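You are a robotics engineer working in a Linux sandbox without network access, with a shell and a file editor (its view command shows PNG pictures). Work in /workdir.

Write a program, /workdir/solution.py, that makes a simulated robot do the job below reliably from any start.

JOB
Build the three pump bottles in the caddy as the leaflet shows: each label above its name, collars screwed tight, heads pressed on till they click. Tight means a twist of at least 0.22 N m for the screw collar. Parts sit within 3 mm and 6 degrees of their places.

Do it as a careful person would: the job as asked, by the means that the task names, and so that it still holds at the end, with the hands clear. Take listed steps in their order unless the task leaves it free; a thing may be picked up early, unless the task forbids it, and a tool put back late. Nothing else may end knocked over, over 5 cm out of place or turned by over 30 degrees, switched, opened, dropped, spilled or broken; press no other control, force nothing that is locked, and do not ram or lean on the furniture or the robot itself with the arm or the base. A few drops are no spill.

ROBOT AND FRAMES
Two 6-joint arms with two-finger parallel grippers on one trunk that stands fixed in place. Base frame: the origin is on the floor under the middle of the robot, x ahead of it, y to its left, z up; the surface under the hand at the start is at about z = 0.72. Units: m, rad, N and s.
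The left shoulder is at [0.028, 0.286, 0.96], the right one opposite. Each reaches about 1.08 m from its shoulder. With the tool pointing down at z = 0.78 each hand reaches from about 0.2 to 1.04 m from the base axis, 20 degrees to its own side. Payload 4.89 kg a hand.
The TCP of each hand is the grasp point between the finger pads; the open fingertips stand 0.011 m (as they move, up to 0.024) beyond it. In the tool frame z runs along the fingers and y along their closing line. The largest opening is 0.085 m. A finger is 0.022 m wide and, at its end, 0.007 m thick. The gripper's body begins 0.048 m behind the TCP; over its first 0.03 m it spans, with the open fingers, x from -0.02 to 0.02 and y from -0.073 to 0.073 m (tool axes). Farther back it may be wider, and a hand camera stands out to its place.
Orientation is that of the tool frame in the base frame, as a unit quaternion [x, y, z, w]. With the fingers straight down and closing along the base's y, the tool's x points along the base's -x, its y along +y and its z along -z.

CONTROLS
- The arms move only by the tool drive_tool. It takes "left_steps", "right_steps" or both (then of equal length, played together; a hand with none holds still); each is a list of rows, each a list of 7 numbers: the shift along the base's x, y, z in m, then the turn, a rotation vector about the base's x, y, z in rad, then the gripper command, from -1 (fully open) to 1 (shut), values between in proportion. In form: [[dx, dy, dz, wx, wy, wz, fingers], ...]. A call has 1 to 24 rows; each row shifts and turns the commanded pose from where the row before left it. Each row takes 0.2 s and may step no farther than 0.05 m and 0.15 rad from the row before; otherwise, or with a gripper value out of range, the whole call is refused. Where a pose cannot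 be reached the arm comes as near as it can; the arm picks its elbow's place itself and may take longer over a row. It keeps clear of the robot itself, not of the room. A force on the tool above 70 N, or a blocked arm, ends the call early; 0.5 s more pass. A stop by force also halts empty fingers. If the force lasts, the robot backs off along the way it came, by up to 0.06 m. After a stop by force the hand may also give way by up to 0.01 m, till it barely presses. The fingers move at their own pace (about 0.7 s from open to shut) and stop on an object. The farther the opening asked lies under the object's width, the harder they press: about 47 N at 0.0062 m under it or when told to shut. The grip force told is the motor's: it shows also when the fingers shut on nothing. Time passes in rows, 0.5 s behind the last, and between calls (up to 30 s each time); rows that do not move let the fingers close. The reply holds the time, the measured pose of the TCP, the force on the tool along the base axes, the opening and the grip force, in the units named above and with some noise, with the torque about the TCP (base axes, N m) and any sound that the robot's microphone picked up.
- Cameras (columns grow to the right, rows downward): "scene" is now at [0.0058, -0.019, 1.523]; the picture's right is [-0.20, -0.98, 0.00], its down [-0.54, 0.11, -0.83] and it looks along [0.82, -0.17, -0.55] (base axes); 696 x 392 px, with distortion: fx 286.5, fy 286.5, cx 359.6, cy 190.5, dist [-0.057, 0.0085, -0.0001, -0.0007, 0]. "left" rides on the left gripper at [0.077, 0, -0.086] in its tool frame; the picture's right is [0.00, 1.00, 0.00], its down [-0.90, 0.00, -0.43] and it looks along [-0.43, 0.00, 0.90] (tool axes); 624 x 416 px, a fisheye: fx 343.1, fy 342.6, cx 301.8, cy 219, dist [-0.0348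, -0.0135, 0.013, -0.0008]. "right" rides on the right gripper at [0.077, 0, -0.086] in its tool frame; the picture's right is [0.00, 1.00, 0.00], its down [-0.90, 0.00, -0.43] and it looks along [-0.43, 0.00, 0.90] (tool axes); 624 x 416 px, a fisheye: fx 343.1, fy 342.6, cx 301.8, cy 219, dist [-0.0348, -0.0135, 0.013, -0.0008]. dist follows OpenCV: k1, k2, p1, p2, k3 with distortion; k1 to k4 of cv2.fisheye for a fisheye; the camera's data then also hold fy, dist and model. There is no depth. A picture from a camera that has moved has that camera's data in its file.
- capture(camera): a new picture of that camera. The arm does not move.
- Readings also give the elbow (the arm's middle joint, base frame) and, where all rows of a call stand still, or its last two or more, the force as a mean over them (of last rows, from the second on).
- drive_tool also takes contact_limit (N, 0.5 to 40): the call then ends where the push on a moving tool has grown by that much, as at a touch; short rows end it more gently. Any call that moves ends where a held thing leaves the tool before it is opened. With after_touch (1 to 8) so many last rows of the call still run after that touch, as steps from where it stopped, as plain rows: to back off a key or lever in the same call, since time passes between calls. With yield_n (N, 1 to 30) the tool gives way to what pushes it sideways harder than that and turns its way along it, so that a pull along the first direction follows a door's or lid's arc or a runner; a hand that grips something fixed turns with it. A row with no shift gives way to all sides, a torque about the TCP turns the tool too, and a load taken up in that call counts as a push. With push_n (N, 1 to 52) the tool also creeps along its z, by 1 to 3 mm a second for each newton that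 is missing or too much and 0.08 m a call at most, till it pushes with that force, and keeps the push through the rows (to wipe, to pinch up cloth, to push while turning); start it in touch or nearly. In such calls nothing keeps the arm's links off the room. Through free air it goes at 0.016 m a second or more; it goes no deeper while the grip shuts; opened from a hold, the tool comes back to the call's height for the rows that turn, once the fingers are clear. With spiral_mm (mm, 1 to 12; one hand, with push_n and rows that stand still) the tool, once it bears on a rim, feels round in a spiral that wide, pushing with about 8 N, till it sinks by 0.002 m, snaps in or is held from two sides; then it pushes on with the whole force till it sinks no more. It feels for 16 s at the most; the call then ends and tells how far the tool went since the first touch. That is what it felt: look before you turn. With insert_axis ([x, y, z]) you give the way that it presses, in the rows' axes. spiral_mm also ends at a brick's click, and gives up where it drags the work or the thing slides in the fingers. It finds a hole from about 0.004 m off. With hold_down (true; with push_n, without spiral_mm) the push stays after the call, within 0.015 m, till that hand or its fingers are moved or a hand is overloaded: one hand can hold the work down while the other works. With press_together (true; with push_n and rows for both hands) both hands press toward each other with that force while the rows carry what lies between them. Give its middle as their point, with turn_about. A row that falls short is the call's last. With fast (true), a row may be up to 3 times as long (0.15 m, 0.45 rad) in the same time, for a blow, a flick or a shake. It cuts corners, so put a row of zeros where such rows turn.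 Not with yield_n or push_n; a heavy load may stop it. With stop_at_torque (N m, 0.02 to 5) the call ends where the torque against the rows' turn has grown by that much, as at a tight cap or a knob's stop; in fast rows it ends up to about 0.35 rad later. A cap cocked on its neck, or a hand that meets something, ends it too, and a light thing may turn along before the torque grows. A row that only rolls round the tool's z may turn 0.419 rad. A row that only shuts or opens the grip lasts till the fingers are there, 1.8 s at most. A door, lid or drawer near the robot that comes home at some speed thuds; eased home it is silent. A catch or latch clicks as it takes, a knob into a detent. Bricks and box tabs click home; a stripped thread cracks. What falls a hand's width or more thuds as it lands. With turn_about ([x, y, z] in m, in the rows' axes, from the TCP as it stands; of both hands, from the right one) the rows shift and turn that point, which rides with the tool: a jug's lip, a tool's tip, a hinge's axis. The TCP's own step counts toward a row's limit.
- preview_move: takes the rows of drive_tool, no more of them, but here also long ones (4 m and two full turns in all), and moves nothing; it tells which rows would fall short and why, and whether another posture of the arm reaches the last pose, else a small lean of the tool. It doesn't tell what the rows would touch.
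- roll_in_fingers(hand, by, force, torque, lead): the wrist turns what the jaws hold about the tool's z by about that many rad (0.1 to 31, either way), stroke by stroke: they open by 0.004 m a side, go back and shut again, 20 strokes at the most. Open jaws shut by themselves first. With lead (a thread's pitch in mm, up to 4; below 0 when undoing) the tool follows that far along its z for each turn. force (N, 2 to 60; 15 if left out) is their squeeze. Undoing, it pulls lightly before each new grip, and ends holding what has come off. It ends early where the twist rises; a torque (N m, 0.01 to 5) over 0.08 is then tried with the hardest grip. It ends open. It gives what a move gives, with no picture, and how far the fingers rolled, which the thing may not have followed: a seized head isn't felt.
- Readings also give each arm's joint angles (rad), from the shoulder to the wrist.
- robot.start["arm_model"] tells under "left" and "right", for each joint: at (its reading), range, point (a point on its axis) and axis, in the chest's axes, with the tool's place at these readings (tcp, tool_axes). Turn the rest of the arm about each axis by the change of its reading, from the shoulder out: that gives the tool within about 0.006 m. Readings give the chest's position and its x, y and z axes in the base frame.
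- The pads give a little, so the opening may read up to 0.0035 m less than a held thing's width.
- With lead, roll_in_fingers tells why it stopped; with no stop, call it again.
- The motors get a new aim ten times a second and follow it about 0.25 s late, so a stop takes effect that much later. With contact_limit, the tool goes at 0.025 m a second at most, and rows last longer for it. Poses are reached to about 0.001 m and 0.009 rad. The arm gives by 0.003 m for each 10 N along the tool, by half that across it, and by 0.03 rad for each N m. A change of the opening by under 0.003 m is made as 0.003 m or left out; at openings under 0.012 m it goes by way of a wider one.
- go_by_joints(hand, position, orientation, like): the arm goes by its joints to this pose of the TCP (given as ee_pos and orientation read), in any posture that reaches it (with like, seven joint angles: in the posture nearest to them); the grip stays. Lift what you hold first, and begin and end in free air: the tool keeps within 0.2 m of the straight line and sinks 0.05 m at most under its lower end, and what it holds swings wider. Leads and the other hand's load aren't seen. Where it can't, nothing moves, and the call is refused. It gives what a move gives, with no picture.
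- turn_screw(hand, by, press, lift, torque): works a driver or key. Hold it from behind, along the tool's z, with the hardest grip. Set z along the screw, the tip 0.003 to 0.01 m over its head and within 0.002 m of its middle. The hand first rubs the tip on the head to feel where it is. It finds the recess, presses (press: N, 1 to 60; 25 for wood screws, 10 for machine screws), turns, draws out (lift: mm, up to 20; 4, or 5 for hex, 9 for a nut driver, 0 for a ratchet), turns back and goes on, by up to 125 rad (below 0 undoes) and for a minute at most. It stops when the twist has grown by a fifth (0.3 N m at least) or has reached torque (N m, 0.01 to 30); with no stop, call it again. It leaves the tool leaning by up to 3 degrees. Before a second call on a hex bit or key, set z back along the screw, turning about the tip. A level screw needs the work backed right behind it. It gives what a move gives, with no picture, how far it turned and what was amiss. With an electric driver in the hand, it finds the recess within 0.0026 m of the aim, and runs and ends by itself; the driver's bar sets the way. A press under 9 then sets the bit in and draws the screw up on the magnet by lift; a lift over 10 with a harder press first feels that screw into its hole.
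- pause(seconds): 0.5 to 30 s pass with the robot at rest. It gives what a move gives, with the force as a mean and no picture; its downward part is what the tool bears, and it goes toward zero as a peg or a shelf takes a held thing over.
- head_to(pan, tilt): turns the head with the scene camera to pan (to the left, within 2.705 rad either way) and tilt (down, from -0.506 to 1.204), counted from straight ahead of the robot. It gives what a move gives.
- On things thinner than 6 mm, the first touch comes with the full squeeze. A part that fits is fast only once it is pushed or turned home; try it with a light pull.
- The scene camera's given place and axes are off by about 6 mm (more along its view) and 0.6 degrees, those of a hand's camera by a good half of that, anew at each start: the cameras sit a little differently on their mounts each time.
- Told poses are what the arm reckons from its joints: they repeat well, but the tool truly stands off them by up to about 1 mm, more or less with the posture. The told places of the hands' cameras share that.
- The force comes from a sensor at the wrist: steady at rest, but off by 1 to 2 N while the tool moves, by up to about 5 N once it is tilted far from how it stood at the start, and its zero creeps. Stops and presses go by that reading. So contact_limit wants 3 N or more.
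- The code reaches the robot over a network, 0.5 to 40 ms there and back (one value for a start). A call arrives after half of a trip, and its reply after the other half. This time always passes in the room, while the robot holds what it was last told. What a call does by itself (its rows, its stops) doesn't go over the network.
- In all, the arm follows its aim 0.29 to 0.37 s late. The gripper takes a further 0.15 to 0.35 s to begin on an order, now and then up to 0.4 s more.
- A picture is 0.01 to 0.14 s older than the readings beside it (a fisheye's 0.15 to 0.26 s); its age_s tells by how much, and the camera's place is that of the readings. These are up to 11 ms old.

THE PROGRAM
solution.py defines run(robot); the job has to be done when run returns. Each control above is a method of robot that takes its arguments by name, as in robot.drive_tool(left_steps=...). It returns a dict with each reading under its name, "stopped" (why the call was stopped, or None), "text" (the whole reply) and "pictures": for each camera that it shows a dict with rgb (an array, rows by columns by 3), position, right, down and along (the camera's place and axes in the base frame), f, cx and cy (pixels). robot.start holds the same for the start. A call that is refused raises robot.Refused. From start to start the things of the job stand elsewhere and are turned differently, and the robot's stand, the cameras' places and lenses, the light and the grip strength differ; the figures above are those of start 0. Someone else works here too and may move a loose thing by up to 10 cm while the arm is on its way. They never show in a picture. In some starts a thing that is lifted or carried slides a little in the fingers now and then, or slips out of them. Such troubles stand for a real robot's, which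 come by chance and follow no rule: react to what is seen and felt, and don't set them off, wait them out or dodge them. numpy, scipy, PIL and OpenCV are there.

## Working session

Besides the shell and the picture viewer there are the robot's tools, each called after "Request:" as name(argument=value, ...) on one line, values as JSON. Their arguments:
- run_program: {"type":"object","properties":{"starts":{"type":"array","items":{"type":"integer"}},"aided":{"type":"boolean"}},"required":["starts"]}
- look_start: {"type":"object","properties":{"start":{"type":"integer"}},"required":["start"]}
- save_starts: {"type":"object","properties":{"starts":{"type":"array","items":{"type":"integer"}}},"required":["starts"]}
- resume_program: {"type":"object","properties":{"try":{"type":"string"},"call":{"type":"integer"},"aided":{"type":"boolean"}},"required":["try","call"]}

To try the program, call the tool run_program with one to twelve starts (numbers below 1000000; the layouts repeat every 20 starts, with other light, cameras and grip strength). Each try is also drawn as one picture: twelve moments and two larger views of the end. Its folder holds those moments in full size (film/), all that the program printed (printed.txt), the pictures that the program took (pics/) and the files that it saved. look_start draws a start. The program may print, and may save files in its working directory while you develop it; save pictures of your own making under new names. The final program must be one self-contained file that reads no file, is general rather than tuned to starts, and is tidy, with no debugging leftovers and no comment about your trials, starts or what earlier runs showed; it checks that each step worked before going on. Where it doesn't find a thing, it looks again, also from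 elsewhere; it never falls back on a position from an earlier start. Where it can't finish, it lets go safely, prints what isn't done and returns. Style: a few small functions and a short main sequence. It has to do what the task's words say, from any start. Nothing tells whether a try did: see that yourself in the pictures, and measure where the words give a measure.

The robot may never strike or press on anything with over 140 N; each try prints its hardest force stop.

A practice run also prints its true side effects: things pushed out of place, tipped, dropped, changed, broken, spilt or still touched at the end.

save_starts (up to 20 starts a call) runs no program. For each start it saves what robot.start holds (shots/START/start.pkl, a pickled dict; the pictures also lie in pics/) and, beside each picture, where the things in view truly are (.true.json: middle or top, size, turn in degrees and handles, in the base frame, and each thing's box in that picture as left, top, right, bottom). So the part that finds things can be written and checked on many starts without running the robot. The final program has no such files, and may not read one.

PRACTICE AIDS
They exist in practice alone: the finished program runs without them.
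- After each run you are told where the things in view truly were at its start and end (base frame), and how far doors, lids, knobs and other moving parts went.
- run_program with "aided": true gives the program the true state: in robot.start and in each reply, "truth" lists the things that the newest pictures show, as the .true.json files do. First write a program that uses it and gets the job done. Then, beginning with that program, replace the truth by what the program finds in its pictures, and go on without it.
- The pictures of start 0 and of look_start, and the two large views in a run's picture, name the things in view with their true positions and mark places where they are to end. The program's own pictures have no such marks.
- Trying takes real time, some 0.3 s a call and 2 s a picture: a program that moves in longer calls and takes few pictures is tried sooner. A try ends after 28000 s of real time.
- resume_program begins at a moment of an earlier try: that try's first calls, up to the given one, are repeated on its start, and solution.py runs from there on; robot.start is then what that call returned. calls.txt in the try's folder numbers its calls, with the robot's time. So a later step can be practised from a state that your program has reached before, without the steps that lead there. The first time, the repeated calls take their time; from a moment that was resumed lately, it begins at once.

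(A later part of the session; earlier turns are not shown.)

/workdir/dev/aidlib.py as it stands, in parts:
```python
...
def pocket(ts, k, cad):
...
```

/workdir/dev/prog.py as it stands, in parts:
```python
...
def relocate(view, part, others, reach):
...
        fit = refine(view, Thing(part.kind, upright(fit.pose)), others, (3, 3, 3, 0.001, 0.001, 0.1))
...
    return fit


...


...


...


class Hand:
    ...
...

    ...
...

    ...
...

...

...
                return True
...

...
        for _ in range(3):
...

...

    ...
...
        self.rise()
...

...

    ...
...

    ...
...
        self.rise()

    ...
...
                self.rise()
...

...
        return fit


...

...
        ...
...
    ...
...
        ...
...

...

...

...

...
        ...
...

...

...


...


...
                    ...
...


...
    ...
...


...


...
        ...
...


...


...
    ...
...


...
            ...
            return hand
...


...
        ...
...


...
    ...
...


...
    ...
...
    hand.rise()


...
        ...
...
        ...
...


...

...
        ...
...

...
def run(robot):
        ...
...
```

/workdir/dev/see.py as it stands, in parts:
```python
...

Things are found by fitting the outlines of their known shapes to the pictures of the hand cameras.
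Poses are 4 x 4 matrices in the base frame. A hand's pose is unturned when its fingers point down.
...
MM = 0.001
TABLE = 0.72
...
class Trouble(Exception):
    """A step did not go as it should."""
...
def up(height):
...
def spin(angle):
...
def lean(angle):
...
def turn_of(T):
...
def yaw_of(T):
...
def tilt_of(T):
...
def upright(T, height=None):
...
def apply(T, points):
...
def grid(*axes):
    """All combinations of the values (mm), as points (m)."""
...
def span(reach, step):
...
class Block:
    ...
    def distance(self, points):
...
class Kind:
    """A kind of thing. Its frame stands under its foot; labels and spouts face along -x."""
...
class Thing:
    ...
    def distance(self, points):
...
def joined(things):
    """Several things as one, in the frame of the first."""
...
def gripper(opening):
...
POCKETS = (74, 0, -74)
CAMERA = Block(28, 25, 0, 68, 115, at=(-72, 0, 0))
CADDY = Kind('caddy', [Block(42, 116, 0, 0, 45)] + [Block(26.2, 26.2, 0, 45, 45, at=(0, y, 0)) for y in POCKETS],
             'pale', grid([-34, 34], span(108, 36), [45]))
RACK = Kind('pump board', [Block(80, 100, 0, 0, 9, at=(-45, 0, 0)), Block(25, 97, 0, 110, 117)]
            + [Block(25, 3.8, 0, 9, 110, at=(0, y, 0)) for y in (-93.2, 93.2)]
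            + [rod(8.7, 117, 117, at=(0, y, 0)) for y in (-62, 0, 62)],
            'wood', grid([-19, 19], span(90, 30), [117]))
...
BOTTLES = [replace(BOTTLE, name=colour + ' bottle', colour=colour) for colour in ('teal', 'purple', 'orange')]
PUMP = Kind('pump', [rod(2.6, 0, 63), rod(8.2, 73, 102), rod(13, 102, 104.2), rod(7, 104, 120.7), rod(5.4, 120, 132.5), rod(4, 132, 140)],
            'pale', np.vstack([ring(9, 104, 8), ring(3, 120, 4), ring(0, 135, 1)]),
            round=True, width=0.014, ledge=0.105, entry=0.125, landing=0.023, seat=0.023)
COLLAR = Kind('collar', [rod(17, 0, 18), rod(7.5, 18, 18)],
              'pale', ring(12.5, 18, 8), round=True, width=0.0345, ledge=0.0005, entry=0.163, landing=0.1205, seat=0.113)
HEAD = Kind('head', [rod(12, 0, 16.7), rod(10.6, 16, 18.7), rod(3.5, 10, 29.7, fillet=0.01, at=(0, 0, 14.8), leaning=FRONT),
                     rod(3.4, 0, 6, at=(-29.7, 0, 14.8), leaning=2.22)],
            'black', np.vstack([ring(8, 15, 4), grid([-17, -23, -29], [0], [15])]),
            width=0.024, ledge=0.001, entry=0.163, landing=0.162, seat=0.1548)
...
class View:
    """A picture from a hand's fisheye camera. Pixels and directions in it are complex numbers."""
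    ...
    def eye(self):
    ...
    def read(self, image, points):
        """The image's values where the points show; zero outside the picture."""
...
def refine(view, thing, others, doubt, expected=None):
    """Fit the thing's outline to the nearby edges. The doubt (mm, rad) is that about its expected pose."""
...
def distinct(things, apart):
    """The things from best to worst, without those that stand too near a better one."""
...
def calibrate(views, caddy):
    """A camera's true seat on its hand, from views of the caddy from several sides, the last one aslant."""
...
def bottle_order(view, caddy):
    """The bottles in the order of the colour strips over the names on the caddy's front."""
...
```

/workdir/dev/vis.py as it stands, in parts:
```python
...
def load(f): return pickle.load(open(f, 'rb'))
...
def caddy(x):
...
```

```bash
cd /workdir
cat > dev/act.py <<'E'


def relocate(view, part, others, reach):
    """Fit a loose part anew, within reach (mm) of where it was seen."""
    turns = [np.eye(4)] if part.kind.round else [spin(angle) for angle in span(0.2, 0.05)]
    fit = track(view, part, others, grid(span(reach, 1), span(reach, 1), span(reach / 2, 3)), (5, 5, 5, 0.1, 0.1, 0.2), turns)
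    if tilt_of(fit.pose) < 0.12:
        fit = refine(view, Thing(part.kind, upright(fit.pose)), others, (3, 3, 3, 0.001, 0.001, 0.1))
    if fit.quality < FAINT:
        raise Trouble(f'the {part.kind.name} is not where it was')
    return fit


def rests(kind):
    """The poses in which a loose part of this kind may be found, at the origin."""
    if kind is PUMP:
        return [up(TABLE + 15 * MM)]
    if kind is COLLAR:
        return [up(TABLE + 6 * MM)] + [up(TABLE + 7 * MM) @ spin(a) @ lean(0.43) @ spin(-a) for a in span(3.2, 0.785)[1:]]
    return [up(TABLE + 6 * MM) @ spin(angle) for angle in (span(3.2, 0.3) if kind is HEAD else span(0.7, 0.2))]


# ---------------------------------------------------------------- hands

DOWN = pose(turn=(0, np.pi, 0))
WIDE = 0.085
SLACK = 0.011           # how much wider than a part the fingers open
SKY = TABLE + 0.19      # nothing of the job stands this high
LEANS = (0, 0.25, 0.45, 0.65)


def body(opening):
    return Kind('hand', gripper(opening).blocks + [CAMERA])


def rows_between(start, goal, stride, swing=0.14, laps=0):
    """Even steps from one pose to another, which never wind the wrist through a half turn."""
    a, b = (np.r_[T[:3, 3], yaw_of(T), turn_of(spin(-yaw_of(T)) @ T)] for T in (start, goal))
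    a[3] += 2 * np.pi * laps
    count = 1 + int(max(norm((b - a)[:3]) / stride, (abs(b[3] - a[3]) + norm((b - a)[4:])) / swing))
    path = [pose(x[:3]) @ spin(x[3]) @ pose(turn=x[4:]) for x in np.linspace(a, b, count + 1)]
    return [[*(q - p)[:3, 3], *turn_of(q @ inv(p))] for p, q in zip(path, path[1:])]


def raised(T, load=None):
    """The hand's pose, lifted till the hand and its load pass over everything."""
    things = [Thing(body(0), T)] + ([Thing(load.kind, T @ load.pose)] if load else [])
    return up(max(0, SKY - min(thing.shell()[:, 2].min() for thing in things))) @ T


class Hand:
    def __init__(self, robot, name):
        self.robot, self.name, self.reply = robot, name, robot.start
        self.side = 1 if name == 'left' else -1
        self.home = pose((0.5, 0.44 * self.side, TABLE + 0.3))
        self.mount, self.fingers = np.eye(4), WIDE
        self.load = None      # the part in the fingers, in the hand's frame
        self.origin = None    # the hand's pose when it took that part
        self.other = None

    def reading(self, key):
        return self.reply[f'{self.name}_{key}']

    @property
    def pose(self):
        return pose(self.reading('ee_pos'), Rotation.from_quat(self.reading('orientation')).as_rotvec()) @ DOWN

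    def steps(self, rows):
        return {self.name + '_steps': [[*map(float, row), 1 - 2 * self.fingers / WIDE] for row in rows]}

    def rows_to(self, goal, stride, swing=0.14):
        joints = self.reading('joint angles')
        laps = round((self.side * (joints[6] - joints[0]) - yaw_of(self.pose)) / (2 * np.pi))
        return rows_between(self.pose, goal, stride, swing, laps)

    def reaches(self, *goals):
        """Whether the arm gets through these poses with some reach to spare."""
        goals = [pose((0.02, 0, 0)) @ goal for goal in goals]
        rows = self.rows_to(goals[0], 1, 1.5) + [row for a, b in zip(goals, goals[1:]) for row in rows_between(a, b, 1, 1.5)]
        return 'fall short' not in self.robot.preview_move(**self.steps(rows))['text']

    def drive(self, rows, **options):
        """Play the rows. Tells whether a touch ended them."""
        for first in range(0, len(rows), 24):
            self.reply = self.robot.drive_tool(**self.steps(rows[first:first + 24]), **options)
            if self.reply['stopped'] and 'as much as was asked' not in self.reply['stopped']:
                raise Trouble(self.reply['stopped'])
            if self.reply['stopped']:
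                return True
        return False

    def move(self, goal, within=0.6 * MM):
        for _ in range(3):
            if norm((goal - self.pose)[:3, 3]) > within or norm(turn_of(goal @ inv(self.pose))) > 0.01:
                self.drive(self.rows_to(goal, 0.04))
        if norm((goal - self.pose)[:3, 3]) > within + 2 * MM or norm(turn_of(goal @ inv(self.pose))) > 0.03:
            raise Trouble(f'the {self.name} hand falls short of its goal')

    def feel(self, goal, force=6, stride=4 * MM):
        """Go slowly to the goal, or till something is touched. Tells whether it was."""
        return self.drive(self.rows_to(goal, stride), contact_limit=force)

    def rise(self):
        if raised(self.pose, self.load)[2, 3] > self.pose[2, 3] + 2 * MM:
            self.drive(self.rows_to(raised(self.pose, self.load), 0.025))

    def park(self):
        self.rise()
        self.move(self.home, 5 * MM)

    def travel(self, goal):
        """Go over the top of everything to the goal, or to above it where it lies lower."""
        self.other.park()
        self.rise()
        self.move(raised(goal, self.load), 2 * MM)

    def descend(self, goal):
        """Go straight down to a goal in free air."""
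        self.move(up(max(0, self.pose[2, 3] - goal[2, 3])) @ goal, 1.5 * MM)
        if self.feel(goal, stride=5 * MM):
            raise Trouble(f'something is in the way of the {self.name} hand')

    def set_fingers(self, opening):
        self.fingers = min(opening, WIDE)
        self.drive([np.zeros(6)])

    def clasp(self, kind):
        self.set_fingers(0)
        if abs(self.reading('opening') - kind.width) > 4 * MM:
            raise Trouble(f'the fingers have not closed on the {kind.name}')

    def release(self):
        self.load = None
        self.set_fingers(self.reading('opening') + SLACK)

    def let_go(self):
        """Put back what the hand still holds, and lift it clear."""
        if self.load and self.reading('opening') > self.load.kind.width / 2:
            self.travel(self.origin)
            self.feel(up(-3 * MM) @ self.origin)
        if self.fingers == 0:
            self.release()
        self.rise()

    def look(self):
        self.reply = self.robot.pause(seconds=0.5)
        picture = self.robot.capture(camera=self.name)['pictures'][self.name]
        return View(picture, Thing(gripper(self.reading('opening')), self.pose), self.mount)

    def look_at(self, point, distance, yaw=0, leaning=0):
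        for more in LEANS:
            goal = pose(point) @ spin(yaw) @ lean(leaning + more) @ pose(distance * np.array([-0.31, 0, 0.95]) - [-0.077, 0, 0.086])
            if self.reaches(raised(goal)):
                self.rise()
                self.fingers = WIDE
                self.travel(goal)
                return self.look()
        raise Trouble(f'the {self.name} hand cannot look there')

    def see_load(self, view):
        """Where the held part is now: it may have slid or turned in the fingers."""
        kind = self.load.kind
        shifts = grid(span(2, 1), span(2.1, 0.7), np.arange(-6, 30 if kind in BOTTLES else 8)) * -1 @ (self.pose @ self.load.pose)[:3, :3].T
        turns = [spin(angle) for angle in span(0.6 if kind is HEAD else 0, 0.04)]
        fit = track(view, Thing(kind, self.pose @ self.load.pose), [], shifts, (1, 1, 9 if kind in BOTTLES else 2, 0.01, 0.02, 0.3), turns)
        if fit.quality < FAINT:
            raise Trouble(f'the {kind.name} is not seen in the fingers')
        return fit


# ---------------------------------------------------------------- the table

LOOKOUTS = ((0.02, 0.24, 0), (0.04, 0.2, 0), (0.05, 0.28, 0.9), (0.0, 0.14, -0.9), (0.08, 0.02, 0), (0.02, -0.2, 0))
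TRIES = len(LOOKOUTS)


class Bench:
    """What is known of the things on the table."""

    def __init__(self, robot):
        self.robot, self.hands = robot, [Hand(robot, 'left'), Hand(robot, 'right')]
        self.hands[0].other, self.hands[1].other = self.hands[::-1]
        self.caddy, self.order = None, BOTTLES
        self.built = [[], [], []]                # the kinds that are home in each pocket
        self.play = [np.eye(4)] * 3              # how each bottle stands within its pocket
        self.loose = []

    def place(self, slot, height=0):
        return self.caddy.pose @ pose((0, POCKETS[slot] * MM, height)) @ self.play[slot]

    def stack(self, slot):
        return [Thing(kind, self.place(slot, kind.seat)) for kind in self.built[slot]]

    def fixed(self):
        return [self.caddy] + [thing for slot in range(3) for thing in self.stack(slot)]

    def around(self, part):
        return self.fixed() + [thing for thing in self.loose if thing.kind is RACK or norm(thing.middle - part.middle) > 0.02]

    def hands_for(self, point):
        return self.hands if point[1] > self.caddy.pose[1, 3] else self.hands[::-1]

    def find_caddy(self, attempt):
        kind = joined(self.fixed()).kind if self.caddy else CADDY
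        x, y = ((0.7, 0), (0.7, 0.1), (0.7, -0.15), (0.55, 0.15), (0.82, -0.05), (0.55, -0.2))[attempt]
        view = self.hands[y < 0].look_at((x, y, TABLE), 0.44)
        fits = search(view, kind, [up(TABLE) @ spin(angle) for angle in span(0.55, 0.05)], [])
        if not fits:
            raise Trouble('the caddy is not seen')
        self.caddy = Thing(CADDY, upright(fits[0].pose, TABLE))

    def locate(self, view, slot, others):
        """Fit the caddy with all that is in it anew, and then the bottle in one pocket."""
        fit = track(view, joined(self.fixed()), others, grid(span(6, 1), span(6, 1), [0]), (3, 3, 0.5, 0.002, 0.002, 0.03))
        if fit.quality < FAINT:
            raise Trouble('the caddy is not where it was')
        self.caddy = Thing(CADDY, upright(fit.pose, TABLE))
        if self.built[slot]:
            others = [*others, self.caddy, *(thing for other in {0, 1, 2} - {slot} for thing in self.stack(other))]
            self.settle(slot, track(view, joined(self.stack(slot)), others, grid(span(3, 1), span(3, 1), [0]), (2, 2, 0.3, 0.002, 0.002, 0.05)))

    def settle(self, slot, bottle):
        if bottle.quality < FAINT:
            raise Trouble('a bottle is not in its pocket any more')
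        self.play[slot] = self.play[slot] @ inv(self.place(slot)) @ upright(bottle.pose, TABLE)

    def survey(self, side, attempt):
        """Look at one side of the caddy and take stock of the loose things there."""
        x, y, yaw = LOOKOUTS[attempt]
        spot = apply(self.caddy.pose, np.array([x, side * y, 0]))
        view = self.hands_for(spot)[0].look_at(spot, 0.4, side * yaw)
        unseen, self.loose = [thing for thing in self.loose if norm((thing.middle - spot)[:2]) > 0.2], []
        for kind in (RACK, *BOTTLES, PUMP, COLLAR, HEAD):
            count = (1 if kind in (RACK, *BOTTLES) else 3) - sum(kind in kinds for kinds in self.built)
            turns = [up(TABLE) @ spin(angle) for angle in span(0.55, 0.05)] if kind is RACK else rests(kind)
            fits = search(view, kind, turns, self.fixed() + self.loose) if count else []
            self.loose += distinct(fits + [thing for thing in unseen if thing.kind is kind], 20 * MM)[:count]

    def find(self, kind, attempt):
        """A loose part of this kind, looked at from close by."""
        self.survey(-1 if kind in (PUMP, HEAD) else 1, attempt)
        parts = [thing for thing in self.loose if thing.kind is kind]
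        if not parts:
            raise Trouble(f'no loose {kind.name} is seen')
        part = parts[attempt // 2 % len(parts)]
        hand = self.hands_for(part.middle)[0]
        view = hand.look_at(part.middle, 0.24, hand.side * LOOKOUTS[attempt][2], 0.25)
        return relocate(view, part, self.around(part), 9)

    def inspect(self, slot, kind, height):
        """The part of this kind that stands at this height over a pocket, if it is there."""
        part = Thing(kind, self.place(slot, height))
        view = self.hands_for(part.middle)[0].look_at(part.middle, 0.2, 0, 0.4)
        self.locate(view, slot, [part])
        part = Thing(kind, self.place(slot, height))
        turns = [spin(angle) for angle in span(0.6 if kind is HEAD else 0 if kind.round else 0.06, 0.03)]
        fit = track(view, part, self.fixed(), grid(span(2, 1), span(2, 1), span(8, 1)), (1, 1, 5, 0.02, 0.02, 0.3), turns)
        return fit if fit.quality > FAINT else None

    def let_go(self):
        for hand in self.hands:
            hand.let_go()


# ---------------------------------------------------------------- steps

def clearance(hand, things):
    """The least room that the hand has on its way down to its pose."""
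    shell = hand.shell()
    points = np.vstack([shell + [0, 0, height] for height in (0, 0.02, 0.05, 0.09)])
    return min(shell[:, 2].min() - TABLE, *(thing.distance(points).min() for thing in things))


def grips(kind):
    """The hand's poses on a part, the plainest first."""
    ways = sorted(product((*LEANS, -0.25, -0.45), span(3.2, np.pi / 6)[1:]), key=lambda way: abs(way[0]) + 0.5 * abs(way[1]) + (way[0] < 0))
    for leaning, turn in ways:
        grip = up(kind.ledge + (2 + 7 * np.cos(leaning) + 11 * abs(np.sin(leaning))) * MM) @ spin(turn) @ lean(leaning) @ up(0.016)
        if Thing(kind, np.eye(4)).distance(Thing(body(kind.width + 4 * MM), grip).shell()).min() > 0:
            yield grip


def plan(bench, part, slot):
    """A hand and a grip with room and reach both at the part and at its place, and the part's turn there."""
    kind, things = part.kind, bench.around(part)
    for hand in bench.hands_for(part.middle):
        for grip in grips(kind):
            turn = spin(-yaw_of(grip) if kind.round else 0)
            ends = part.pose @ grip, bench.place(slot, kind.landing) @ turn @ grip
            if min(clearance(Thing(body(kind.width + SLACK), end), things) for end in ends) > 1 * MM:
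                above = [raised(end, Thing(kind, inv(grip))) for end in ends]
                if hand.reaches(above[0], ends[0], above[0], above[1], ends[1]):
                    return hand, grip, turn
    raise Trouble(f'there is no way to grip the {kind.name}')


def pick(bench, hand, part, grip):
    others = bench.around(part)
    hand.fingers = part.kind.width + SLACK
    hand.travel(part.pose @ grip)
    hand.descend(up(0.06) @ part.pose @ grip)
    part = relocate(hand.look(), part, others, 6)
    hand.move(up(0.06) @ part.pose @ grip)
    blocked = hand.feel(part.pose @ grip, stride=5 * MM)
    part = relocate(hand.look(), part, others, 4)
    goal = part.pose @ grip
    shortfall = hand.pose[2, 3] - goal[2, 3]
    if shortfall > 8 * MM:
        raise Trouble(f'the fingers do not get down round the {part.kind.name}')
    hand.move(up(shortfall + blocked * MM) @ goal)
    hand.clasp(part.kind)
    hand.load, hand.origin = Thing(part.kind, inv(hand.pose) @ part.pose), hand.pose
    bench.loose = [thing for thing in others if thing in bench.loose]


def aim(bench, hand, slot, turn):
    """From one look: the hand's pose that would set the foot of its load on the table under its place."""
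    view = hand.look()
    part = hand.see_load(view)
    bench.locate(view, slot, [part])
    return bench.place(slot) @ turn @ inv(part.pose) @ hand.pose


def put(bench, hand, slot, turn):
    """Lower the held part till it rests at its place."""
    kind = hand.load.kind
    hand.travel(bench.place(slot) @ turn @ inv(hand.load.pose))
    base = aim(bench, hand, slot, turn)
    for _ in range(3):
        hand.descend(up(kind.entry + 0.01) @ base)
        for _ in range(3):
            base = aim(bench, hand, slot, turn)
            miss = inv(hand.pose) @ up(kind.entry + 0.01) @ base
            hand.move(hand.pose @ miss)
            if norm(miss[:3, 3]) < 1.5 * MM and norm(turn_of(miss)) < 0.03:
                break
        for _ in range(3):
            touched = hand.feel(up(kind.landing - 6 * MM) @ base, *((3, 2 * MM) if kind is HEAD else ()))
            if hand.pose[2, 3] < base[2, 3] + kind.landing + 2 * MM:
                break
        base = aim(bench, hand, slot, turn)
        miss = inv(hand.pose) @ up(kind.landing) @ base
        if touched and norm(miss[:3, 3]) < 3 * MM and norm(turn_of(miss)) < 0.06:
            return
        hand.drive(hand.rows_to(up(base[2, 3] + kind.entry + 0.01 - hand.pose[2, 3]) @ hand.pose, 0.01))
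    raise Trouble(f'the {kind.name} does not go into its place')


def sits(bench, slot, part, low, high):
    """Whether a part that was seen stands over its pocket, with its foot between these heights."""
    miss = inv(bench.place(slot)) @ part.pose
    return norm(miss[:2, 3]) < 2.5 * MM and low - 2 * MM < miss[2, 3] < high + 2 * MM and tilt_of(miss) < 0.08


def bring(bench, slot, kind, attempt):
    """Fetch a part and set it on its place."""
    seen = attempt and bench.inspect(slot, kind, kind.landing)
    if not seen:
        part = bench.find(kind, attempt)
        hand, grip, turn = plan(bench, part, slot)
        pick(bench, hand, part, grip)
        put(bench, hand, slot, turn)
        if kind is HEAD:
            hand.feel(up(-0.022) @ hand.pose, 28, 1 * MM)
        hand.release()
        seen = bench.inspect(slot, kind, kind.landing)
    if not seen or not sits(bench, slot, seen, kind.seat, kind.landing):
        raise Trouble(f'the {kind.name} does not sit at its place')
    if kind in BOTTLES:
        bench.settle(slot, seen)


def stand_over(bench, slot, part):
    """Bring a hand that reaches there upright over a pocket, its fingers open for the topmost part."""
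    for hand in bench.hands_for(part.middle):
        if hand.reaches(raised(part.pose)):
            hand.fingers = part.kind.width + SLACK
            hand.travel(part.pose)
            bench.locate(hand.look(), slot, [part])
            return hand
    raise Trouble('neither hand reaches over the pocket')


def twist(hand, torque):
    """Turn the gripped collar clockwise in small steps till it bears this torque, and then centre its bottle."""
    start, zero = yaw_of(hand.pose), hand.reading('moment')[2]
    while hand.reading('moment')[2] - zero < torque:
        if start - yaw_of(hand.pose) > 0.25:
            raise Trouble('the collar is still loose')
        hand.drive([[0, 0, 0, 0, 0, -0.006]])
    hand.drive([[0, 0, 0, 0, 0, 0.03]] * 2)


def tighten(bench, slot, attempt):
    hand = stand_over(bench, slot, Thing(COLLAR, bench.place(slot, COLLAR.landing)))
    hand.descend(bench.place(slot, COLLAR.landing + 0.025))
    hand.reply = bench.robot.roll_in_fingers(hand=hand.name, by=22, force=15, torque=0.3, lead=3)
    hand.move(bench.place(slot, COLLAR.seat + 0.026))
    hand.clasp(COLLAR)
    twist(hand, 0.3)
    hand.release()
    seen = bench.inspect(slot, COLLAR, COLLAR.seat)
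    if not seen or not sits(bench, slot, seen, COLLAR.seat, COLLAR.seat):
        raise Trouble('the collar is not screwed down')


def press(bench, slot, attempt):
    hand = stand_over(bench, slot, Thing(HEAD, bench.place(slot, HEAD.landing)))
    home = bench.place(slot, HEAD.seat + 0.0427)    # the shut fingertips lie on a head that is home
    hand.set_fingers(0)
    hand.descend(up(0.013) @ home)
    if not hand.feel(up(-5 * MM) @ home, 5, 3 * MM):
        raise Trouble('no head is felt on the pump')
    hand.drive([np.zeros(6)] * 15, push_n=48)
    if 'snap' not in hand.reply['text'] and hand.pose[2, 3] > home[2, 3] + 1.5 * MM:
        raise Trouble('the head has not clicked')
    hand.rise()


def point_spout(bench, slot, attempt):
    for _ in range(3):
        seen = bench.inspect(slot, HEAD, HEAD.seat)
        if not seen or not sits(bench, slot, seen, HEAD.seat, HEAD.seat):
            raise Trouble('the head is not home')
        askew = yaw_of(inv(bench.caddy.pose) @ seen.pose)
        if abs(askew) < 0.06:
            return
        hand = stand_over(bench, slot, seen)
        grip = upright(bench.place(slot, HEAD.seat + 0.026)) @ spin(-yaw_of(bench.play[slot]))
        hand.descend(grip @ spin(askew))
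        hand.clasp(HEAD)
        hand.drive(hand.rows_to(grip @ spin(-0.06 * np.sign(askew)), 1, 0.03))
        hand.move(grip)
        hand.release()
    raise Trouble('the spout does not point to the front')


def get_ready(bench, attempt):
    """Find the caddy, calibrate both cameras on it, read its strips and take stock of the parts."""
    bench.find_caddy(attempt)
    for hand in bench.hands:
        top = apply(bench.caddy.pose, np.array([0, 0.03 * hand.side, 0.045]))
        hand.mount = np.eye(4)
        views = [hand.look_at(top, 0.29, yaw * hand.side) for yaw in (1.5, -1.5, 0)] + [hand.look_at(top, 0.22, 0, 0.65)]
        hand.mount, caddy = calibrate(views, bench.caddy)
        bench.caddy = Thing(CADDY, upright(caddy.pose, TABLE))
    bench.order = bottle_order(views[-1], caddy)
    bench.survey(-1, 0)


def persist(bench, step, *arguments):
    """Do a step; after trouble let go, find the caddy again and try anew."""
    for attempt in range(TRIES):
        try:
            if attempt:
                bench.let_go()
            if attempt > 1 and step is not get_ready:
                bench.find_caddy(attempt - 2)
            return step(bench, *arguments, attempt)
        except (Trouble, bench.robot.Refused) as trouble:
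            print(f'{step.__name__}: {trouble}')
    raise Trouble(f'gave up after {TRIES} tries')


def build(bench):
    persist(bench, get_ready)
    for kinds, finish in ((bench.order, []), ([PUMP] * 3, []), ([COLLAR] * 3, [tighten]), ([HEAD] * 3, [press, point_spout])):
        for slot, kind in enumerate(kinds):
            persist(bench, bring, slot, kind)
            for step in finish:
                persist(bench, step, slot)
            bench.built[slot].append(kind)


def run(robot):
    bench = Bench(robot)
    for stage in (lambda: build(bench), bench.let_go, *(hand.park for hand in bench.hands)):
        try:
            stage()
        except (Trouble, robot.Refused) as trouble:
            print(trouble)
    for bottle, built in zip(bench.order, bench.built):
        missing = [kind.name for kind in (bottle, PUMP, COLLAR, HEAD)[len(built):]]
        print(f'{bottle.name}:', 'not done: ' + ', '.join(missing) if missing else 'built')
E
sed -i 's/^FAIR = 0.45 .*/FAIR = 0.45     # the quality from which on a new find is believed\nFAINT = 0.33    # ... and a fit to a thing that is expected there/' dev/see.py
cat > dev/rec.py <<'E'


# ======== development recorder (not part of the final program)
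import pickle, sys, time, traceback
LOG, FITS, EV = [], [], open('ev.txt', 'w', buffering=1)
def _stack(): return [f.name for f in traceback.extract_stack()[:-2] if f.name not in ('<lambda>', '<genexpr>', '<listcomp>', '<module>', 'run', '_run', 'build', 'persist', 'wrapped', 'call')][-5:]
class _Robot:
    def __init__(s, r): s._r, s.start, s.Refused, s.n, s.t, s.truth = r, r.start, r.Refused, 0, 0, None
    def __getattr__(s, name):
        def call(**kw):
            o = getattr(s._r, name)(**kw); s.n += 1; s.t = o.get('time', s.t)
            if name == 'capture': s.truth = o.get('truth')
            elif name != 'pause':
                h = kw.get('hand') or ('left' if 'left_steps' in kw else 'right')
                extra = [l[:110] for l in o['text'].split('\n') if not l.startswith(('time', 'left_', 'right_', 'chest', 'head pan'))]
                print(s.n, s.t, '/'.join(_stack()[-3:]), h[0], len(kw.get(h + '_steps', [])), o.get(h + '_ee_pos'), o.get(h + '_opening'), o.get(h + '_ft_force'), (o.get(h + '_moment') or [0] * 3)[2], extra or '', file=EV)
            return o
        return call
_look = Hand.look
def look(self):
    v = _look(self); p = dict(v.lens); p['png'] = cv2.imencode('.png', p.pop('rgb'))[1]; v.index = len(LOG)
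    LOG.append(dict(tag='/'.join(_stack()), call=self.robot.n, hand=self.name, pic=p, mount=self.mount, last={k: x for k, x in self.reply.items() if k not in ('pictures', 'truth')}, truth=self.robot.truth))
    print(self.robot.n, 'PIC', v.index, LOG[-1]['tag'], file=EV)
    return v
Hand.look = look
def _spy(f):
    def wrapped(view, *a, **k):
        t0 = time.process_time(); r = f(view, *a, **k)
        for t in (r if isinstance(r, list) else [r]):
            FITS.append(dict(pic=view.index, fn=f.__name__, by=_stack()[-1], kind=t.kind.name, pose=t.pose, q=t.quality))
            print('      fit', view.index, f.__name__, _stack()[-1], t.kind.name, (t.pose[:3, 3] * 1e3).round(1), 'yaw %.1f tilt %.1f q %.2f  %.1fs' % (np.degrees(yaw_of(t.pose)), np.degrees(tilt_of(t.pose)), t.quality, time.process_time() - t0), file=EV)
        return r
    return wrapped
track, search, relocate = _spy(track), _spy(search), _spy(relocate)
def _init(self, *a): Exception.__init__(self, *a); print('TROUBLE', a, '/'.join(_stack()), file=EV)
Trouble.__init__ = _init
_persist, STATES = persist, []
def persist(bench, step, *a):
    STATES.append(dict(call=bench.robot.n, step=step.__name__, args=[getattr(x, 'name', x) for x in a], mounts=[h.mount for h in bench.hands], caddy=bench.caddy and bench.caddy.pose, play=list(bench.play), built=[[k.name for k in b] for b in bench.built]))
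    print('STEP', bench.robot.n, step.__name__, STATES[-1]['args'], file=EV)
    return _persist(bench, step, *a)
_run = run
def run(robot):
    try: _run(_Robot(robot))
    finally: pickle.dump(LOG, open('log.pkl', 'wb')); pickle.dump((FITS, STATES), open('fits.pkl', 'wb'))
E
cat > dev/build.sh <<'E'
#!/bin/bash
cd /workdir/dev; cat see.py act.py > prog.py
if [ "$1" = dev ]; then cat prog.py rec.py $2 > ../solution.py; else cp prog.py ../solution.py; fi
python -m py_compile ../solution.py && wc -l ../solution.py
E
chmod +x dev/build.sh; dev/build.sh dev; cd dev; python - <<'E'
from prog import *
import time
for k in (BOTTLES[0],PUMP,COLLAR,HEAD):
    t=time.time(); g=list(grips(k)); print(k.name,len(g),round(time.time()-t,2),[(round(yaw_of(x),1),round(tilt_of(x),2)) for x in g][:14])
print(raised(pose((.7,0,.8)))[2,3], len(rests(COLLAR)), len(rests(HEAD)))
E
```

```text
927 ../solution.py
teal bottle 24 0.37 [(np.float64(0.0), np.float64(0.0)), (np.float64(0.0), np.float64(0.25)), (np.float64(0.0), np.float64(0.45)), (np.float64(0.0), np.float64(0.65)), (np.float64(-1.6), np.float64(0.0)), (np.float64(1.6), np.float64(0.0)), (np.float64(-1.6), np.float64(0.25)), (np.float64(1.6), np.float64(0.25)), (np.float64(-1.6), np.float64(0.45)), (np.float64(1.6), np.float64(0.45)), (np.float64(0.0), np.float64(0.25)), (np.float64(-1.6), np.float64(0.65)), (np.float64(1.6), np.float64(0.65)), (np.float64(0.0), np.float64(0.45))]
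pump 72 0.4 [(np.float64(0.0), np.float64(0.0)), (np.float64(0.0), np.float64(0.25)), (np.float64(-0.5), np.float64(0.0)), (np.float64(0.5), np.float64(0.0)), (np.float64(0.0), np.float64(0.45)), (np.float64(-0.5), np.float64(0.25)), (np.float64(0.5), np.float64(0.25)), (np.float64(-1.0), np.float64(0.0)), (np.float64(1.0), np.float64(0.0)), (np.float64(0.0), np.float64(0.65)), (np.float64(-0.5), np.float64(0.45)), (np.float64(0.5), np.float64(0.45)), (np.float64(-1.0), np.float64(0.25)), (np.float64(1.0), np.float64(0.25))]
collar 72 0.36 [(np.float64(0.0), np.float64(0.0)), (np.float64(0.0), np.float64(0.25)), (np.float64(-0.5), np.float64(0.0)), (np.float64(0.5), np.float64(0.0)), (np.float64(0.0), np.float64(0.45)), (np.float64(-0.5), np.float64(0.25)), (np.float64(0.5), np.float64(0.25)), (np.float64(-1.0), np.float64(0.0)), (np.float64(1.0), np.float64(0.0)), (np.float64(0.0), np.float64(0.65)), (np.float64(-0.5), np.float64(0.45)), (np.float64(0.5), np.float64(0.45)), (np.float64(-1.0), np.float64(0.25)), (np.float64(1.0), np.float64(0.25))]
head 36 0.4 [(np.float64(0.0), np.float64(0.0)), (np.float64(0.0), np.float64(0.25)), (np.float64(-0.5), np.float64(0.0)), (np.float64(0.5), np.float64(0.0)), (np.float64(0.0), np.float64(0.45)), (np.float64(-0.5), np.float64(0.25)), (np.float64(0.5), np.float64(0.25)), (np.float64(0.0), np.float64(0.65)), (np.float64(-0.5), np.float64(0.45)), (np.float64(0.5), np.float64(0.45)), (np.float64(-0.5), np.float64(0.65)), (np.float64(0.5), np.float64(0.65)), (np.float64(0.0), np.float64(0.25)), (np.float64(-2.6), np.float64(0.0))]
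0.9339999999999999 9 21
```

Request:
run_program(starts=[0,16], aided=true)

```text
start 0: the program ran to its end; ended at 1620 s after 970 calls; force stops 0; side effects: none; picture: runs/018_start0/film.png
truly, at the start (base frame, m): shower caddy middle [0.74, -0.03, 0.742], turned -90.0 degrees; refill bottle middle [0.805, 0.143, 0.785], turned -90.0 degrees; dip tube pump middle [0.805, -0.214, 0.805], turned -90.0 degrees; refill bottle middle [0.805, 0.289, 0.785], turned -90.0 degrees; dip tube pump middle [0.805, -0.276, 0.805], turned -90.0 degrees; refill bottle middle [0.805, 0.216, 0.785], turned -90.0 degrees; dip tube pump middle [0.805, -0.338, 0.805], turned -90.0 degrees; screw collar middle [0.71, 0.278, 0.738], turned -90.0 degrees; pump head middle [0.708, -0.214, 0.739], turned -90.0 degrees; screw collar middle [0.71, 0.216, 0.738], turned -90.0 degrees; pump head middle [0.708, -0.276, 0.739], turned -90.0 degrees; screw collar middle [0.706, 0.124, 0.738], turned -14.0 degrees; pump head middle [0.708, -0.338, 0.739], turned -90.0 degrees; pump board middle [0.76, -0.276, 0.778], turned -90.0 degrees; bottle board middle [0.76, 0.216, 0.724], turned -90.0 degrees
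truly, at the end (base frame, m): shower caddy middle [0.736, -0.03, 0.742], turned -93.0 degrees; refill bottle middle [0.741, 0.044, 0.788], turned -93.0 degrees; dip tube pump middle [0.733, -0.103, 0.813], turned -91.0 degrees; refill bottle middle [0.737, -0.03, 0.788], turned -93.0 degrees; dip tube pump middle [0.737, -0.03, 0.813], turned -91.0 degrees; refill bottle middle [0.733, -0.103, 0.788], turned -93.0 degrees; dip tube pump middle [0.741, 0.044, 0.813], turned -92.0 degrees; screw collar middle [0.737, -0.03, 0.842], turned 77.0 degrees; pump head middle [0.721, -0.102, 0.884], turned -94.0 degrees; screw collar middle [0.733, -0.103, 0.842], turned 77.0 degrees; pump head middle [0.729, 0.045, 0.884], turned -93.0 degrees; screw collar middle [0.741, 0.044, 0.842], turned 176.0 degrees; pump head middle [0.725, -0.029, 0.884], turned -93.0 degrees; pump board middle [0.761, -0.277, 0.778], turned -90.0 degrees
bring: the right hand cannot look there
bring: the right hand cannot look there
bring: the pump is not seen in the fingers
bring: no loose pump is seen
bring: the pump is not seen in the fingers
bring: the pump is not seen in the fingers
bring: no loose pump is seen
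bring: no loose pump is seen
bring: the collar is not where it was
bring: the collar is not seen in the fingers
bring: the collar is not seen in the fingers
teal bottle: built
purple bottle: built
orange bottle: built

start 16: the program ran to its end; ended at 1358 s after 783 calls; force stops 0; side effects: none; picture: runs/018_start16/film.png
truly, at the start (base frame, m): shower caddy middle [0.74, -0.03, 0.742], turned -90.0 degrees; refill bottle middle [0.805, 0.143, 0.785], turned -90.0 degrees; dip tube pump middle [0.805, -0.214, 0.805], turned -90.0 degrees; refill bottle middle [0.805, 0.289, 0.785], turned -90.0 degrees; dip tube pump middle [0.805, -0.276, 0.805], turned -90.0 degrees; refill bottle middle [0.805, 0.216, 0.785], turned -90.0 degrees; dip tube pump middle [0.805, -0.338, 0.805], turned -90.0 degrees; screw collar middle [0.71, 0.278, 0.738], turned -90.0 degrees; pump head middle [0.708, -0.214, 0.739], turned -90.0 degrees; screw collar middle [0.71, 0.216, 0.738], turned -90.0 degrees; pump head middle [0.708, -0.276, 0.739], turned -90.0 degrees; screw collar middle [0.685, 0.12, 0.735], turned -117.0 degrees; pump head middle [0.708, -0.338, 0.739], turned -90.0 degrees; bottle board middle [0.76, 0.216, 0.724], turned -90.0 degrees; pump board middle [0.76, -0.276, 0.778], turned -90.0 degrees
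truly, at the end (base frame, m): shower caddy middle [0.74, -0.03, 0.742], turned -91.0 degrees; refill bottle middle [0.741, 0.044, 0.788], turned -91.0 degrees; dip tube pump middle [0.741, 0.044, 0.813], turned -91.0 degrees; refill bottle middle [0.741, -0.029, 0.788], turned -91.0 degrees; dip tube pump middle [0.739, -0.105, 0.813], turned -90.0 degrees; refill bottle middle [0.739, -0.104, 0.788], turned -91.0 degrees; dip tube pump middle [0.74, -0.03, 0.813], turned -90.0 degrees; screw collar middle [0.741, 0.044, 0.842], turned 79.0 degrees; pump head middle [0.79, -0.224, 0.738], turned -74.0 degrees; screw collar middle [0.741, -0.029, 0.842], turned 80.0 degrees; pump head middle [0.729, 0.044, 0.884], turned -90.0 degrees; screw collar middle [0.739, -0.104, 0.842], turned 143.0 degrees; pump head middle [0.728, -0.03, 0.884], turned -91.0 degrees; pump board middle [0.76, -0.276, 0.778], turned -90.0 degrees
bring: the right hand cannot look there
bring: the right hand cannot look there
bring: no loose pump is seen
bring: no loose pump is seen
bring: no loose pump is seen
bring: the collar is not where it was
bring: the right hand cannot look there
bring: stopped in row 8 (right hand): the held thing left the tool; the commanded pose is now the measured one
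bring: something is in the way of the right hand
bring: no loose head is seen
bring: no loose head is seen
bring: there is no way to grip the head
bring: no loose head is seen
bring: the caddy is not seen
gave up after 6 tries
teal bottle: built
purple bottle: built
orange bottle: not done: head
```

```bash
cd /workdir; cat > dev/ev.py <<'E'
import sys, re
run, pat = sys.argv[1], sys.argv[2]
b, a = (int(x) for x in (sys.argv[3:5] or (8, 0)))
L = open(f'/workdir/runs/{run}/ev.txt').read().split('\n')
last = -1
for i, l in enumerate(L):
    if re.search(pat, l):
        lo = max(last + 1, i - b)
        if lo > last + 1: print('--')
        for x in L[lo:i + a + 1]: print(x.replace("the force on the tool changed by as much as was asked", "touch")[:210])
        last = i + a
E
python dev/ev.py 018_start0 TROUBLE 7 0
```

```text
--
      fit 25 track see_load purple bottle [740.6 -29.9 732.4] yaw 0.1 tilt 0.2 q 0.54  0.1s
      fit 25 track locate caddy [740.5 -30.  720. ] yaw 0.0 tilt 0.0 q 0.65  0.1s
119 158.1 release/set_fingers/drive l 1 [0.7411, -0.0306, 0.8192] 0.0607 [-0.2, -0.2, 0.1] 0.01 ["left joints allow a turn about the tool's z of: [3.491, -2.618]"]
120 158.1 inspect/look_at/reaches r 1 None None None 0 ['right hand would fall short: row 1 (row 1: the arm would meet the other arm; short by 0.091 m and 0.07 rad; no']
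121 158.1 inspect/look_at/reaches r 1 None None None 0 ['right hand would fall short: row 1 (row 1: the arm would meet the other arm; short by 0.066 m and 0.087 rad; n']
122 158.1 inspect/look_at/reaches r 1 None None None 0 ['right hand would fall short: row 1 (row 1: the arm would meet the other arm; short by 0.026 m and 0.052 rad; n']
123 158.1 inspect/look_at/reaches r 1 None None None 0 ['right hand would fall short: row 1 (row 1: the arm would meet the other arm; short by 0.028 m and 0.07 rad; no']
TROUBLE ('the right hand cannot look there',) _run_module_as_main/_run_code/bring/inspect/look_at
--
      fit 33 track see_load orange bottle [ 740.9 -103.7  732.4] yaw 0.2 tilt 0.2 q 0.55  0.1s
      fit 33 track locate caddy [740.7 -30.  720.1] yaw 0.1 tilt 0.0 q 0.63  0.1s
163 220.1 release/set_fingers/drive l 1 [0.7405, -0.1045, 0.8184] 0.0607 [0.1, -0.3, -0.2] 0.02 ["left joints allow a turn about the tool's z of: [3.491, -2.443]"]
164 220.1 inspect/look_at/reaches r 1 None None None 0 ['right hand would fall short: row 1 (row 1: the arm would meet the other arm; short by 0.09 m and 0.087 rad; no']
165 220.1 inspect/look_at/reaches r 1 None None None 0 ['right hand would fall short: row 1 (row 1: the arm would meet the other arm; short by 0.059 m and 0.087 rad; n']
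166 220.1 inspect/look_at/reaches r 1 None None None 0 ['right hand would fall short: row 1 (row 1: the arm would meet the other arm; short by 0.017 m and 0.035 rad; n']
167 220.1 inspect/look_at/reaches r 1 None None None 0 ['right hand would fall short: row 1 (row 1: the arm would meet the other arm; short by 0.005 m and 0.017 rad; n']
TROUBLE ('the right hand cannot look there',) _run_module_as_main/_run_code/bring/inspect/look_at
--
      fit 40 track locate teal bottle [740.2  42.4 732. ] yaw -0.6 tilt 0.0 q 0.64  0.1s
202 265.5 put/move/drive r 1 [0.7407, 0.0417, 0.9862] 0.0141 [-0.4, 0.7, -0.1] 0.01 ["right joints allow a turn about the tool's z of: [2.618, -3.491]"]
203 266.4 put/move/drive r 1 [0.7407, 0.0428, 0.9858] 0.0141 [-0.7, 0.4, -0.3] -0.02 ["right joints allow a turn about the tool's z of: [2.618, -3.491]"]
204 271.9 put/feel/drive r 24 [0.7405, 0.0427, 0.8916] 0.0141 [-0.1, 0.4, 0.6] 0.02 ["right joints allow a turn about the tool's z of: [2.618, -3.491]"]
205 273.8 put/feel/drive r 6 [0.7406, 0.0429, 0.8731] 0.0141 [-0.7, 0.4, 1.3] 0.02 ["right joints allow a turn about the tool's z of: [2.618, -3.491]", 'stopped in row 6 (right hand): touch; the commanded pose 
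207 PIC 41 _run_module_as_main/_run_code/bring/put/aim
      fit 41 track see_load pump [738.8  43.  742.2] yaw -1.0 tilt 0.9 q 0.22  0.1s
TROUBLE ('the pump is not seen in the fingers',) _run_code/bring/put/aim/see_load
--
263 362.8 park/move/drive l 11 [0.4989, 0.4393, 1.0199] 0.0851 [-0.2, -0.4, 0.0] 0.01 ["left joints allow a turn about the tool's z of: [2.618, -3.316]"]
264 365.0 travel/move/drive r 7 [0.7141, -0.2703, 1.014] 0.0851 [-1.1, 0.0, 0.0] 0.0 ["right joints allow a turn about the tool's z of: [2.967, -2.967]"]
266 PIC 51 _run_code/bring/find/survey/look_at
      fit 51 search survey collar [ 866.1 -279.9  728. ] yaw -0.0 tilt 0.6 q 0.49  0.9s
      fit 51 search survey head [ 721.1 -276.8  725.9] yaw -0.3 tilt 0.1 q 0.64  1.1s
      fit 51 search survey head [ 720.7 -213.9  726.1] yaw 53.4 tilt 0.2 q 0.47  1.1s
      fit 51 search survey head [ 720.8 -339.7  725.6] yaw -71.3 tilt 0.2 q 0.46  1.1s
TROUBLE ('no loose pump is seen',) _run_module_as_main/_run_code/bring/find
--
302 419.1 put/move/drive r 1 [0.7412, -0.0312, 0.9851] 0.0141 [-0.6, -0.1, 0.2] 0.03 ["right joints allow a turn about the tool's z of: [2.618, -3.316]"]
303 420.0 put/move/drive r 1 [0.7424, -0.0304, 0.986] 0.0141 [-0.4, -0.1, -0.2] 0.01 ["right joints allow a turn about the tool's z of: [2.618, -3.316]"]
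304 420.9 put/move/drive r 1 [0.7412, -0.0312, 0.986] 0.0141 [-0.4, -0.2, -0.4] 0.01 ["right joints allow a turn about the tool's z of: [2.618, -3.316]"]
305 426.4 put/feel/drive r 24 [0.7414, -0.031, 0.8925] 0.0141 [-0.3, -0.2, 0.1] 0.02 ["right joints allow a turn about the tool's z of: [2.618, -3.316]"]
306 428.4 put/feel/drive r 6 [0.7416, -0.0307, 0.8724] 0.0141 [-0.3, 0.3, 1.0] 0.02 ["right joints allow a turn about the tool's z of: [2.618, -3.316]", 'stopped in row 6 (right hand): touch; the commanded pose
308 PIC 59 _run_module_as_main/_run_code/bring/put/aim
      fit 59 track see_load pump [741.  -31.8 741.8] yaw -0.4 tilt 0.2 q 0.23  0.1s
TROUBLE ('the pump is not seen in the fingers',) _run_code/bring/put/aim/see_load
--
      fit 67 track locate purple bottle [740.6 -30.8 732. ] yaw -0.3 tilt 0.0 q 0.62  0.1s
357 507.5 put/move/drive r 1 [0.7413, -0.0311, 0.9876] 0.0141 [-0.6, 0.3, 0.6] 0.02 ["right joints allow a turn about the tool's z of: [2.618, -3.316]"]
358 508.4 put/move/drive r 1 [0.7411, -0.031, 0.9877] 0.0141 [-0.7, 0.7, 0.5] 0.02 ["right joints allow a turn about the tool's z of: [2.618, -3.316]"]
359 513.9 put/feel/drive r 24 [0.7409, -0.0306, 0.8943] 0.0141 [-0.3, 0.4, 0.5] 0.02 ["right joints allow a turn about the tool's z of: [2.618, -3.316]"]
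360 515.8 put/feel/drive r 6 [0.7415, -0.0305, 0.8733] 0.0141 [-0.3, -0.1, 4.2] 0.02 ["right joints allow a turn about the tool's z of: [2.618, -3.316]"]
362 PIC 68 _run_module_as_main/_run_code/bring/put/aim
      fit 68 track see_load pump [744.3 -30.3 740.1] yaw -0.8 tilt 1.3 q 0.30  0.1s
TROUBLE ('the pump is not seen in the fingers',) _run_code/bring/put/aim/see_load
--
424 612.8 park/move/drive l 13 [0.5001, 0.4405, 1.0195] 0.0851 [0.2, -0.4, -0.6] 0.0 ["left joints allow a turn about the tool's z of: [2.618, -3.316]"]
425 613.7 park/move/drive l 1 [0.5003, 0.4405, 1.0196] 0.0851 [0.3, -0.3, -0.6] 0.01 ["left joints allow a turn about the tool's z of: [2.618, -3.316]"]
426 616.0 travel/move/drive r 7 [0.7133, -0.2697, 1.0141] 0.0847 [0.0, -0.4, 0.7] 0.01 ["right joints allow a turn about the tool's z of: [2.967, -2.967]"]
428 PIC 79 _run_code/bring/find/survey/look_at
      fit 79 search survey head [ 721.3 -277.4  726.3] yaw -0.6 tilt 0.1 q 0.66  1.3s
      fit 79 search survey head [ 721.6 -214.6  725.8] yaw 54.4 tilt 0.3 q 0.52  1.3s
      fit 79 search survey head [ 720.9 -340.4  725.2] yaw -87.3 tilt 0.2 q 0.49  1.3s
TROUBLE ('no loose pump is seen',) _run_module_as_main/_run_code/bring/find
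--
      fit 80 track inspect pump [ 740.  -105.2  741.7] yaw -0.2 tilt 0.1 q 0.22  0.1s
433 625.9 survey/look_at/reaches r 1 None None None 0 ['every row is in reach']
434 628.2 travel/move/drive r 4 [0.7322, -0.2309, 1.0147] 0.0847 [-0.1, 0.9, -0.1] 0.03 ["right joints allow a turn about the tool's z of: [2.967, -3.142]"]
436 PIC 81 _run_code/bring/find/survey/look_at
      fit 81 search survey pump board [ 806.1 -278.4  719.8] yaw -0.4 tilt 0.3 q 0.73  3.5s
      fit 81 search survey head [ 721.  -278.   726.2] yaw -1.0 tilt 0.2 q 0.64  1.4s
      fit 81 search survey head [ 721.7 -215.2  726.2] yaw 51.9 tilt 0.2 q 0.51  1.4s
TROUBLE ('no loose pump is seen',) _run_module_as_main/_run_code/bring/find
--
501 PIC 94 _run_module_as_main/_run_code/bring/pick
      fit 94 track relocate collar [720.9 120.2 721. ] yaw 3.4 tilt 24.1 q 0.45  0.1s
      fit 94 relocate pick collar [720.9 120.2 721. ] yaw 3.4 tilt 24.1 q 0.45  0.1s
502 736.2 pick/move/drive l 1 [0.7135, 0.1202, 0.8077] 0.0451 [-0.1, 0.3, -0.8] 0.01 ["left joints allow a turn about the tool's z of: [2.793, -3.142]"]
503 738.8 pick/feel/drive l 13 [0.713, 0.1213, 0.7715] 0.0451 [-0.3, 2.7, -1.9] -0.03 ["left joints allow a turn about the tool's z of: [2.793, -3.142]", 'stopped in row 10 (left hand): touch; the commanded pos
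505 PIC 95 _run_module_as_main/_run_code/bring/pick
      fit 95 track relocate collar [722.2 121.4 722.5] yaw 4.1 tilt 24.6 q 0.29  0.1s
TROUBLE ('the collar is not where it was',) _run_module_as_main/_run_code/bring/pick/relocate
--
      fit 110 relocate pick collar [718.4 279.8 724.4] yaw 1.0 tilt 19.8 q 0.34  0.1s
595 925.2 pick/move/drive l 1 [0.7102, 0.2784, 0.7547] 0.0451 [-0.3, 0.7, -1.0] -0.01 ["left joints allow a turn about the tool's z of: [2.967, -2.967]"]
596 927.4 clasp/set_fingers/drive l 1 [0.7101, 0.2782, 0.7552] 0.0352 [-0.7, 0.4, 1.4] -0.03 ["left joints allow a turn about the tool's z of: [2.967, -2.967]"]
597 929.6 travel/rise/drive l 8 [0.7096, 0.2784, 0.9456] 0.0352 [-0.4, 0.4, -1.5] 0.0 ["left joints allow a turn about the tool's z of: [2.967, -2.967]"]
598 931.9 travel/move/drive l 8 [0.7375, -0.0304, 0.9418] 0.0352 [-0.5, 0.1, -0.3] 0.02 ["left joints allow a turn about the tool's z of: [3.316, -2.618]"]
600 PIC 111 _run_module_as_main/_run_code/bring/put/aim
      fit 111 track see_load collar [735.3 -30.  913.2] yaw -2.0 tilt 0.6 q 0.25  0.0s
TROUBLE ('the collar is not seen in the fingers',) _run_code/bring/put/aim/see_load
--
704 1153.8 pick/move/drive l 1 [0.7102, 0.2159, 0.7559] 0.0451 [-0.9, 0.7, -1.4] -0.03 ["left joints allow a turn about the tool's z of: [3.316, -2.618]"]
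705 1154.6 pick/move/drive l 1 [0.7091, 0.2162, 0.7557] 0.0451 [-1.1, 0.5, -1.3] -0.02 ["left joints allow a turn about the tool's z of: [3.316, -2.618]"]
706 1156.1 clasp/set_fingers/drive l 1 [0.7091, 0.2162, 0.7557] 0.0343 [-0.9, 0.4, -1.0] 0.01 ["left joints allow a turn about the tool's z of: [3.316, -2.618]"]
707 1158.5 travel/rise/drive l 8 [0.7085, 0.2166, 0.9446] 0.0343 [-1.3, 0.9, -1.8] -0.05 ["left joints allow a turn about the tool's z of: [3.316, -2.618]"]
708 1161.2 travel/move/drive l 9 [0.7351, -0.104, 0.9402] 0.0343 [0.5, -0.4, -0.2] -0.02 ["left joints allow a turn about the tool's z of: [3.491, -2.443]"]
710 PIC 127 _run_module_as_main/_run_code/bring/put/aim
      fit 127 track see_load collar [ 735.1 -102.5  914.4] yaw -1.9 tilt 0.5 q 0.26  0.0s
TROUBLE ('the collar is not seen in the fingers',) _run_code/bring/put/aim/see_load
```

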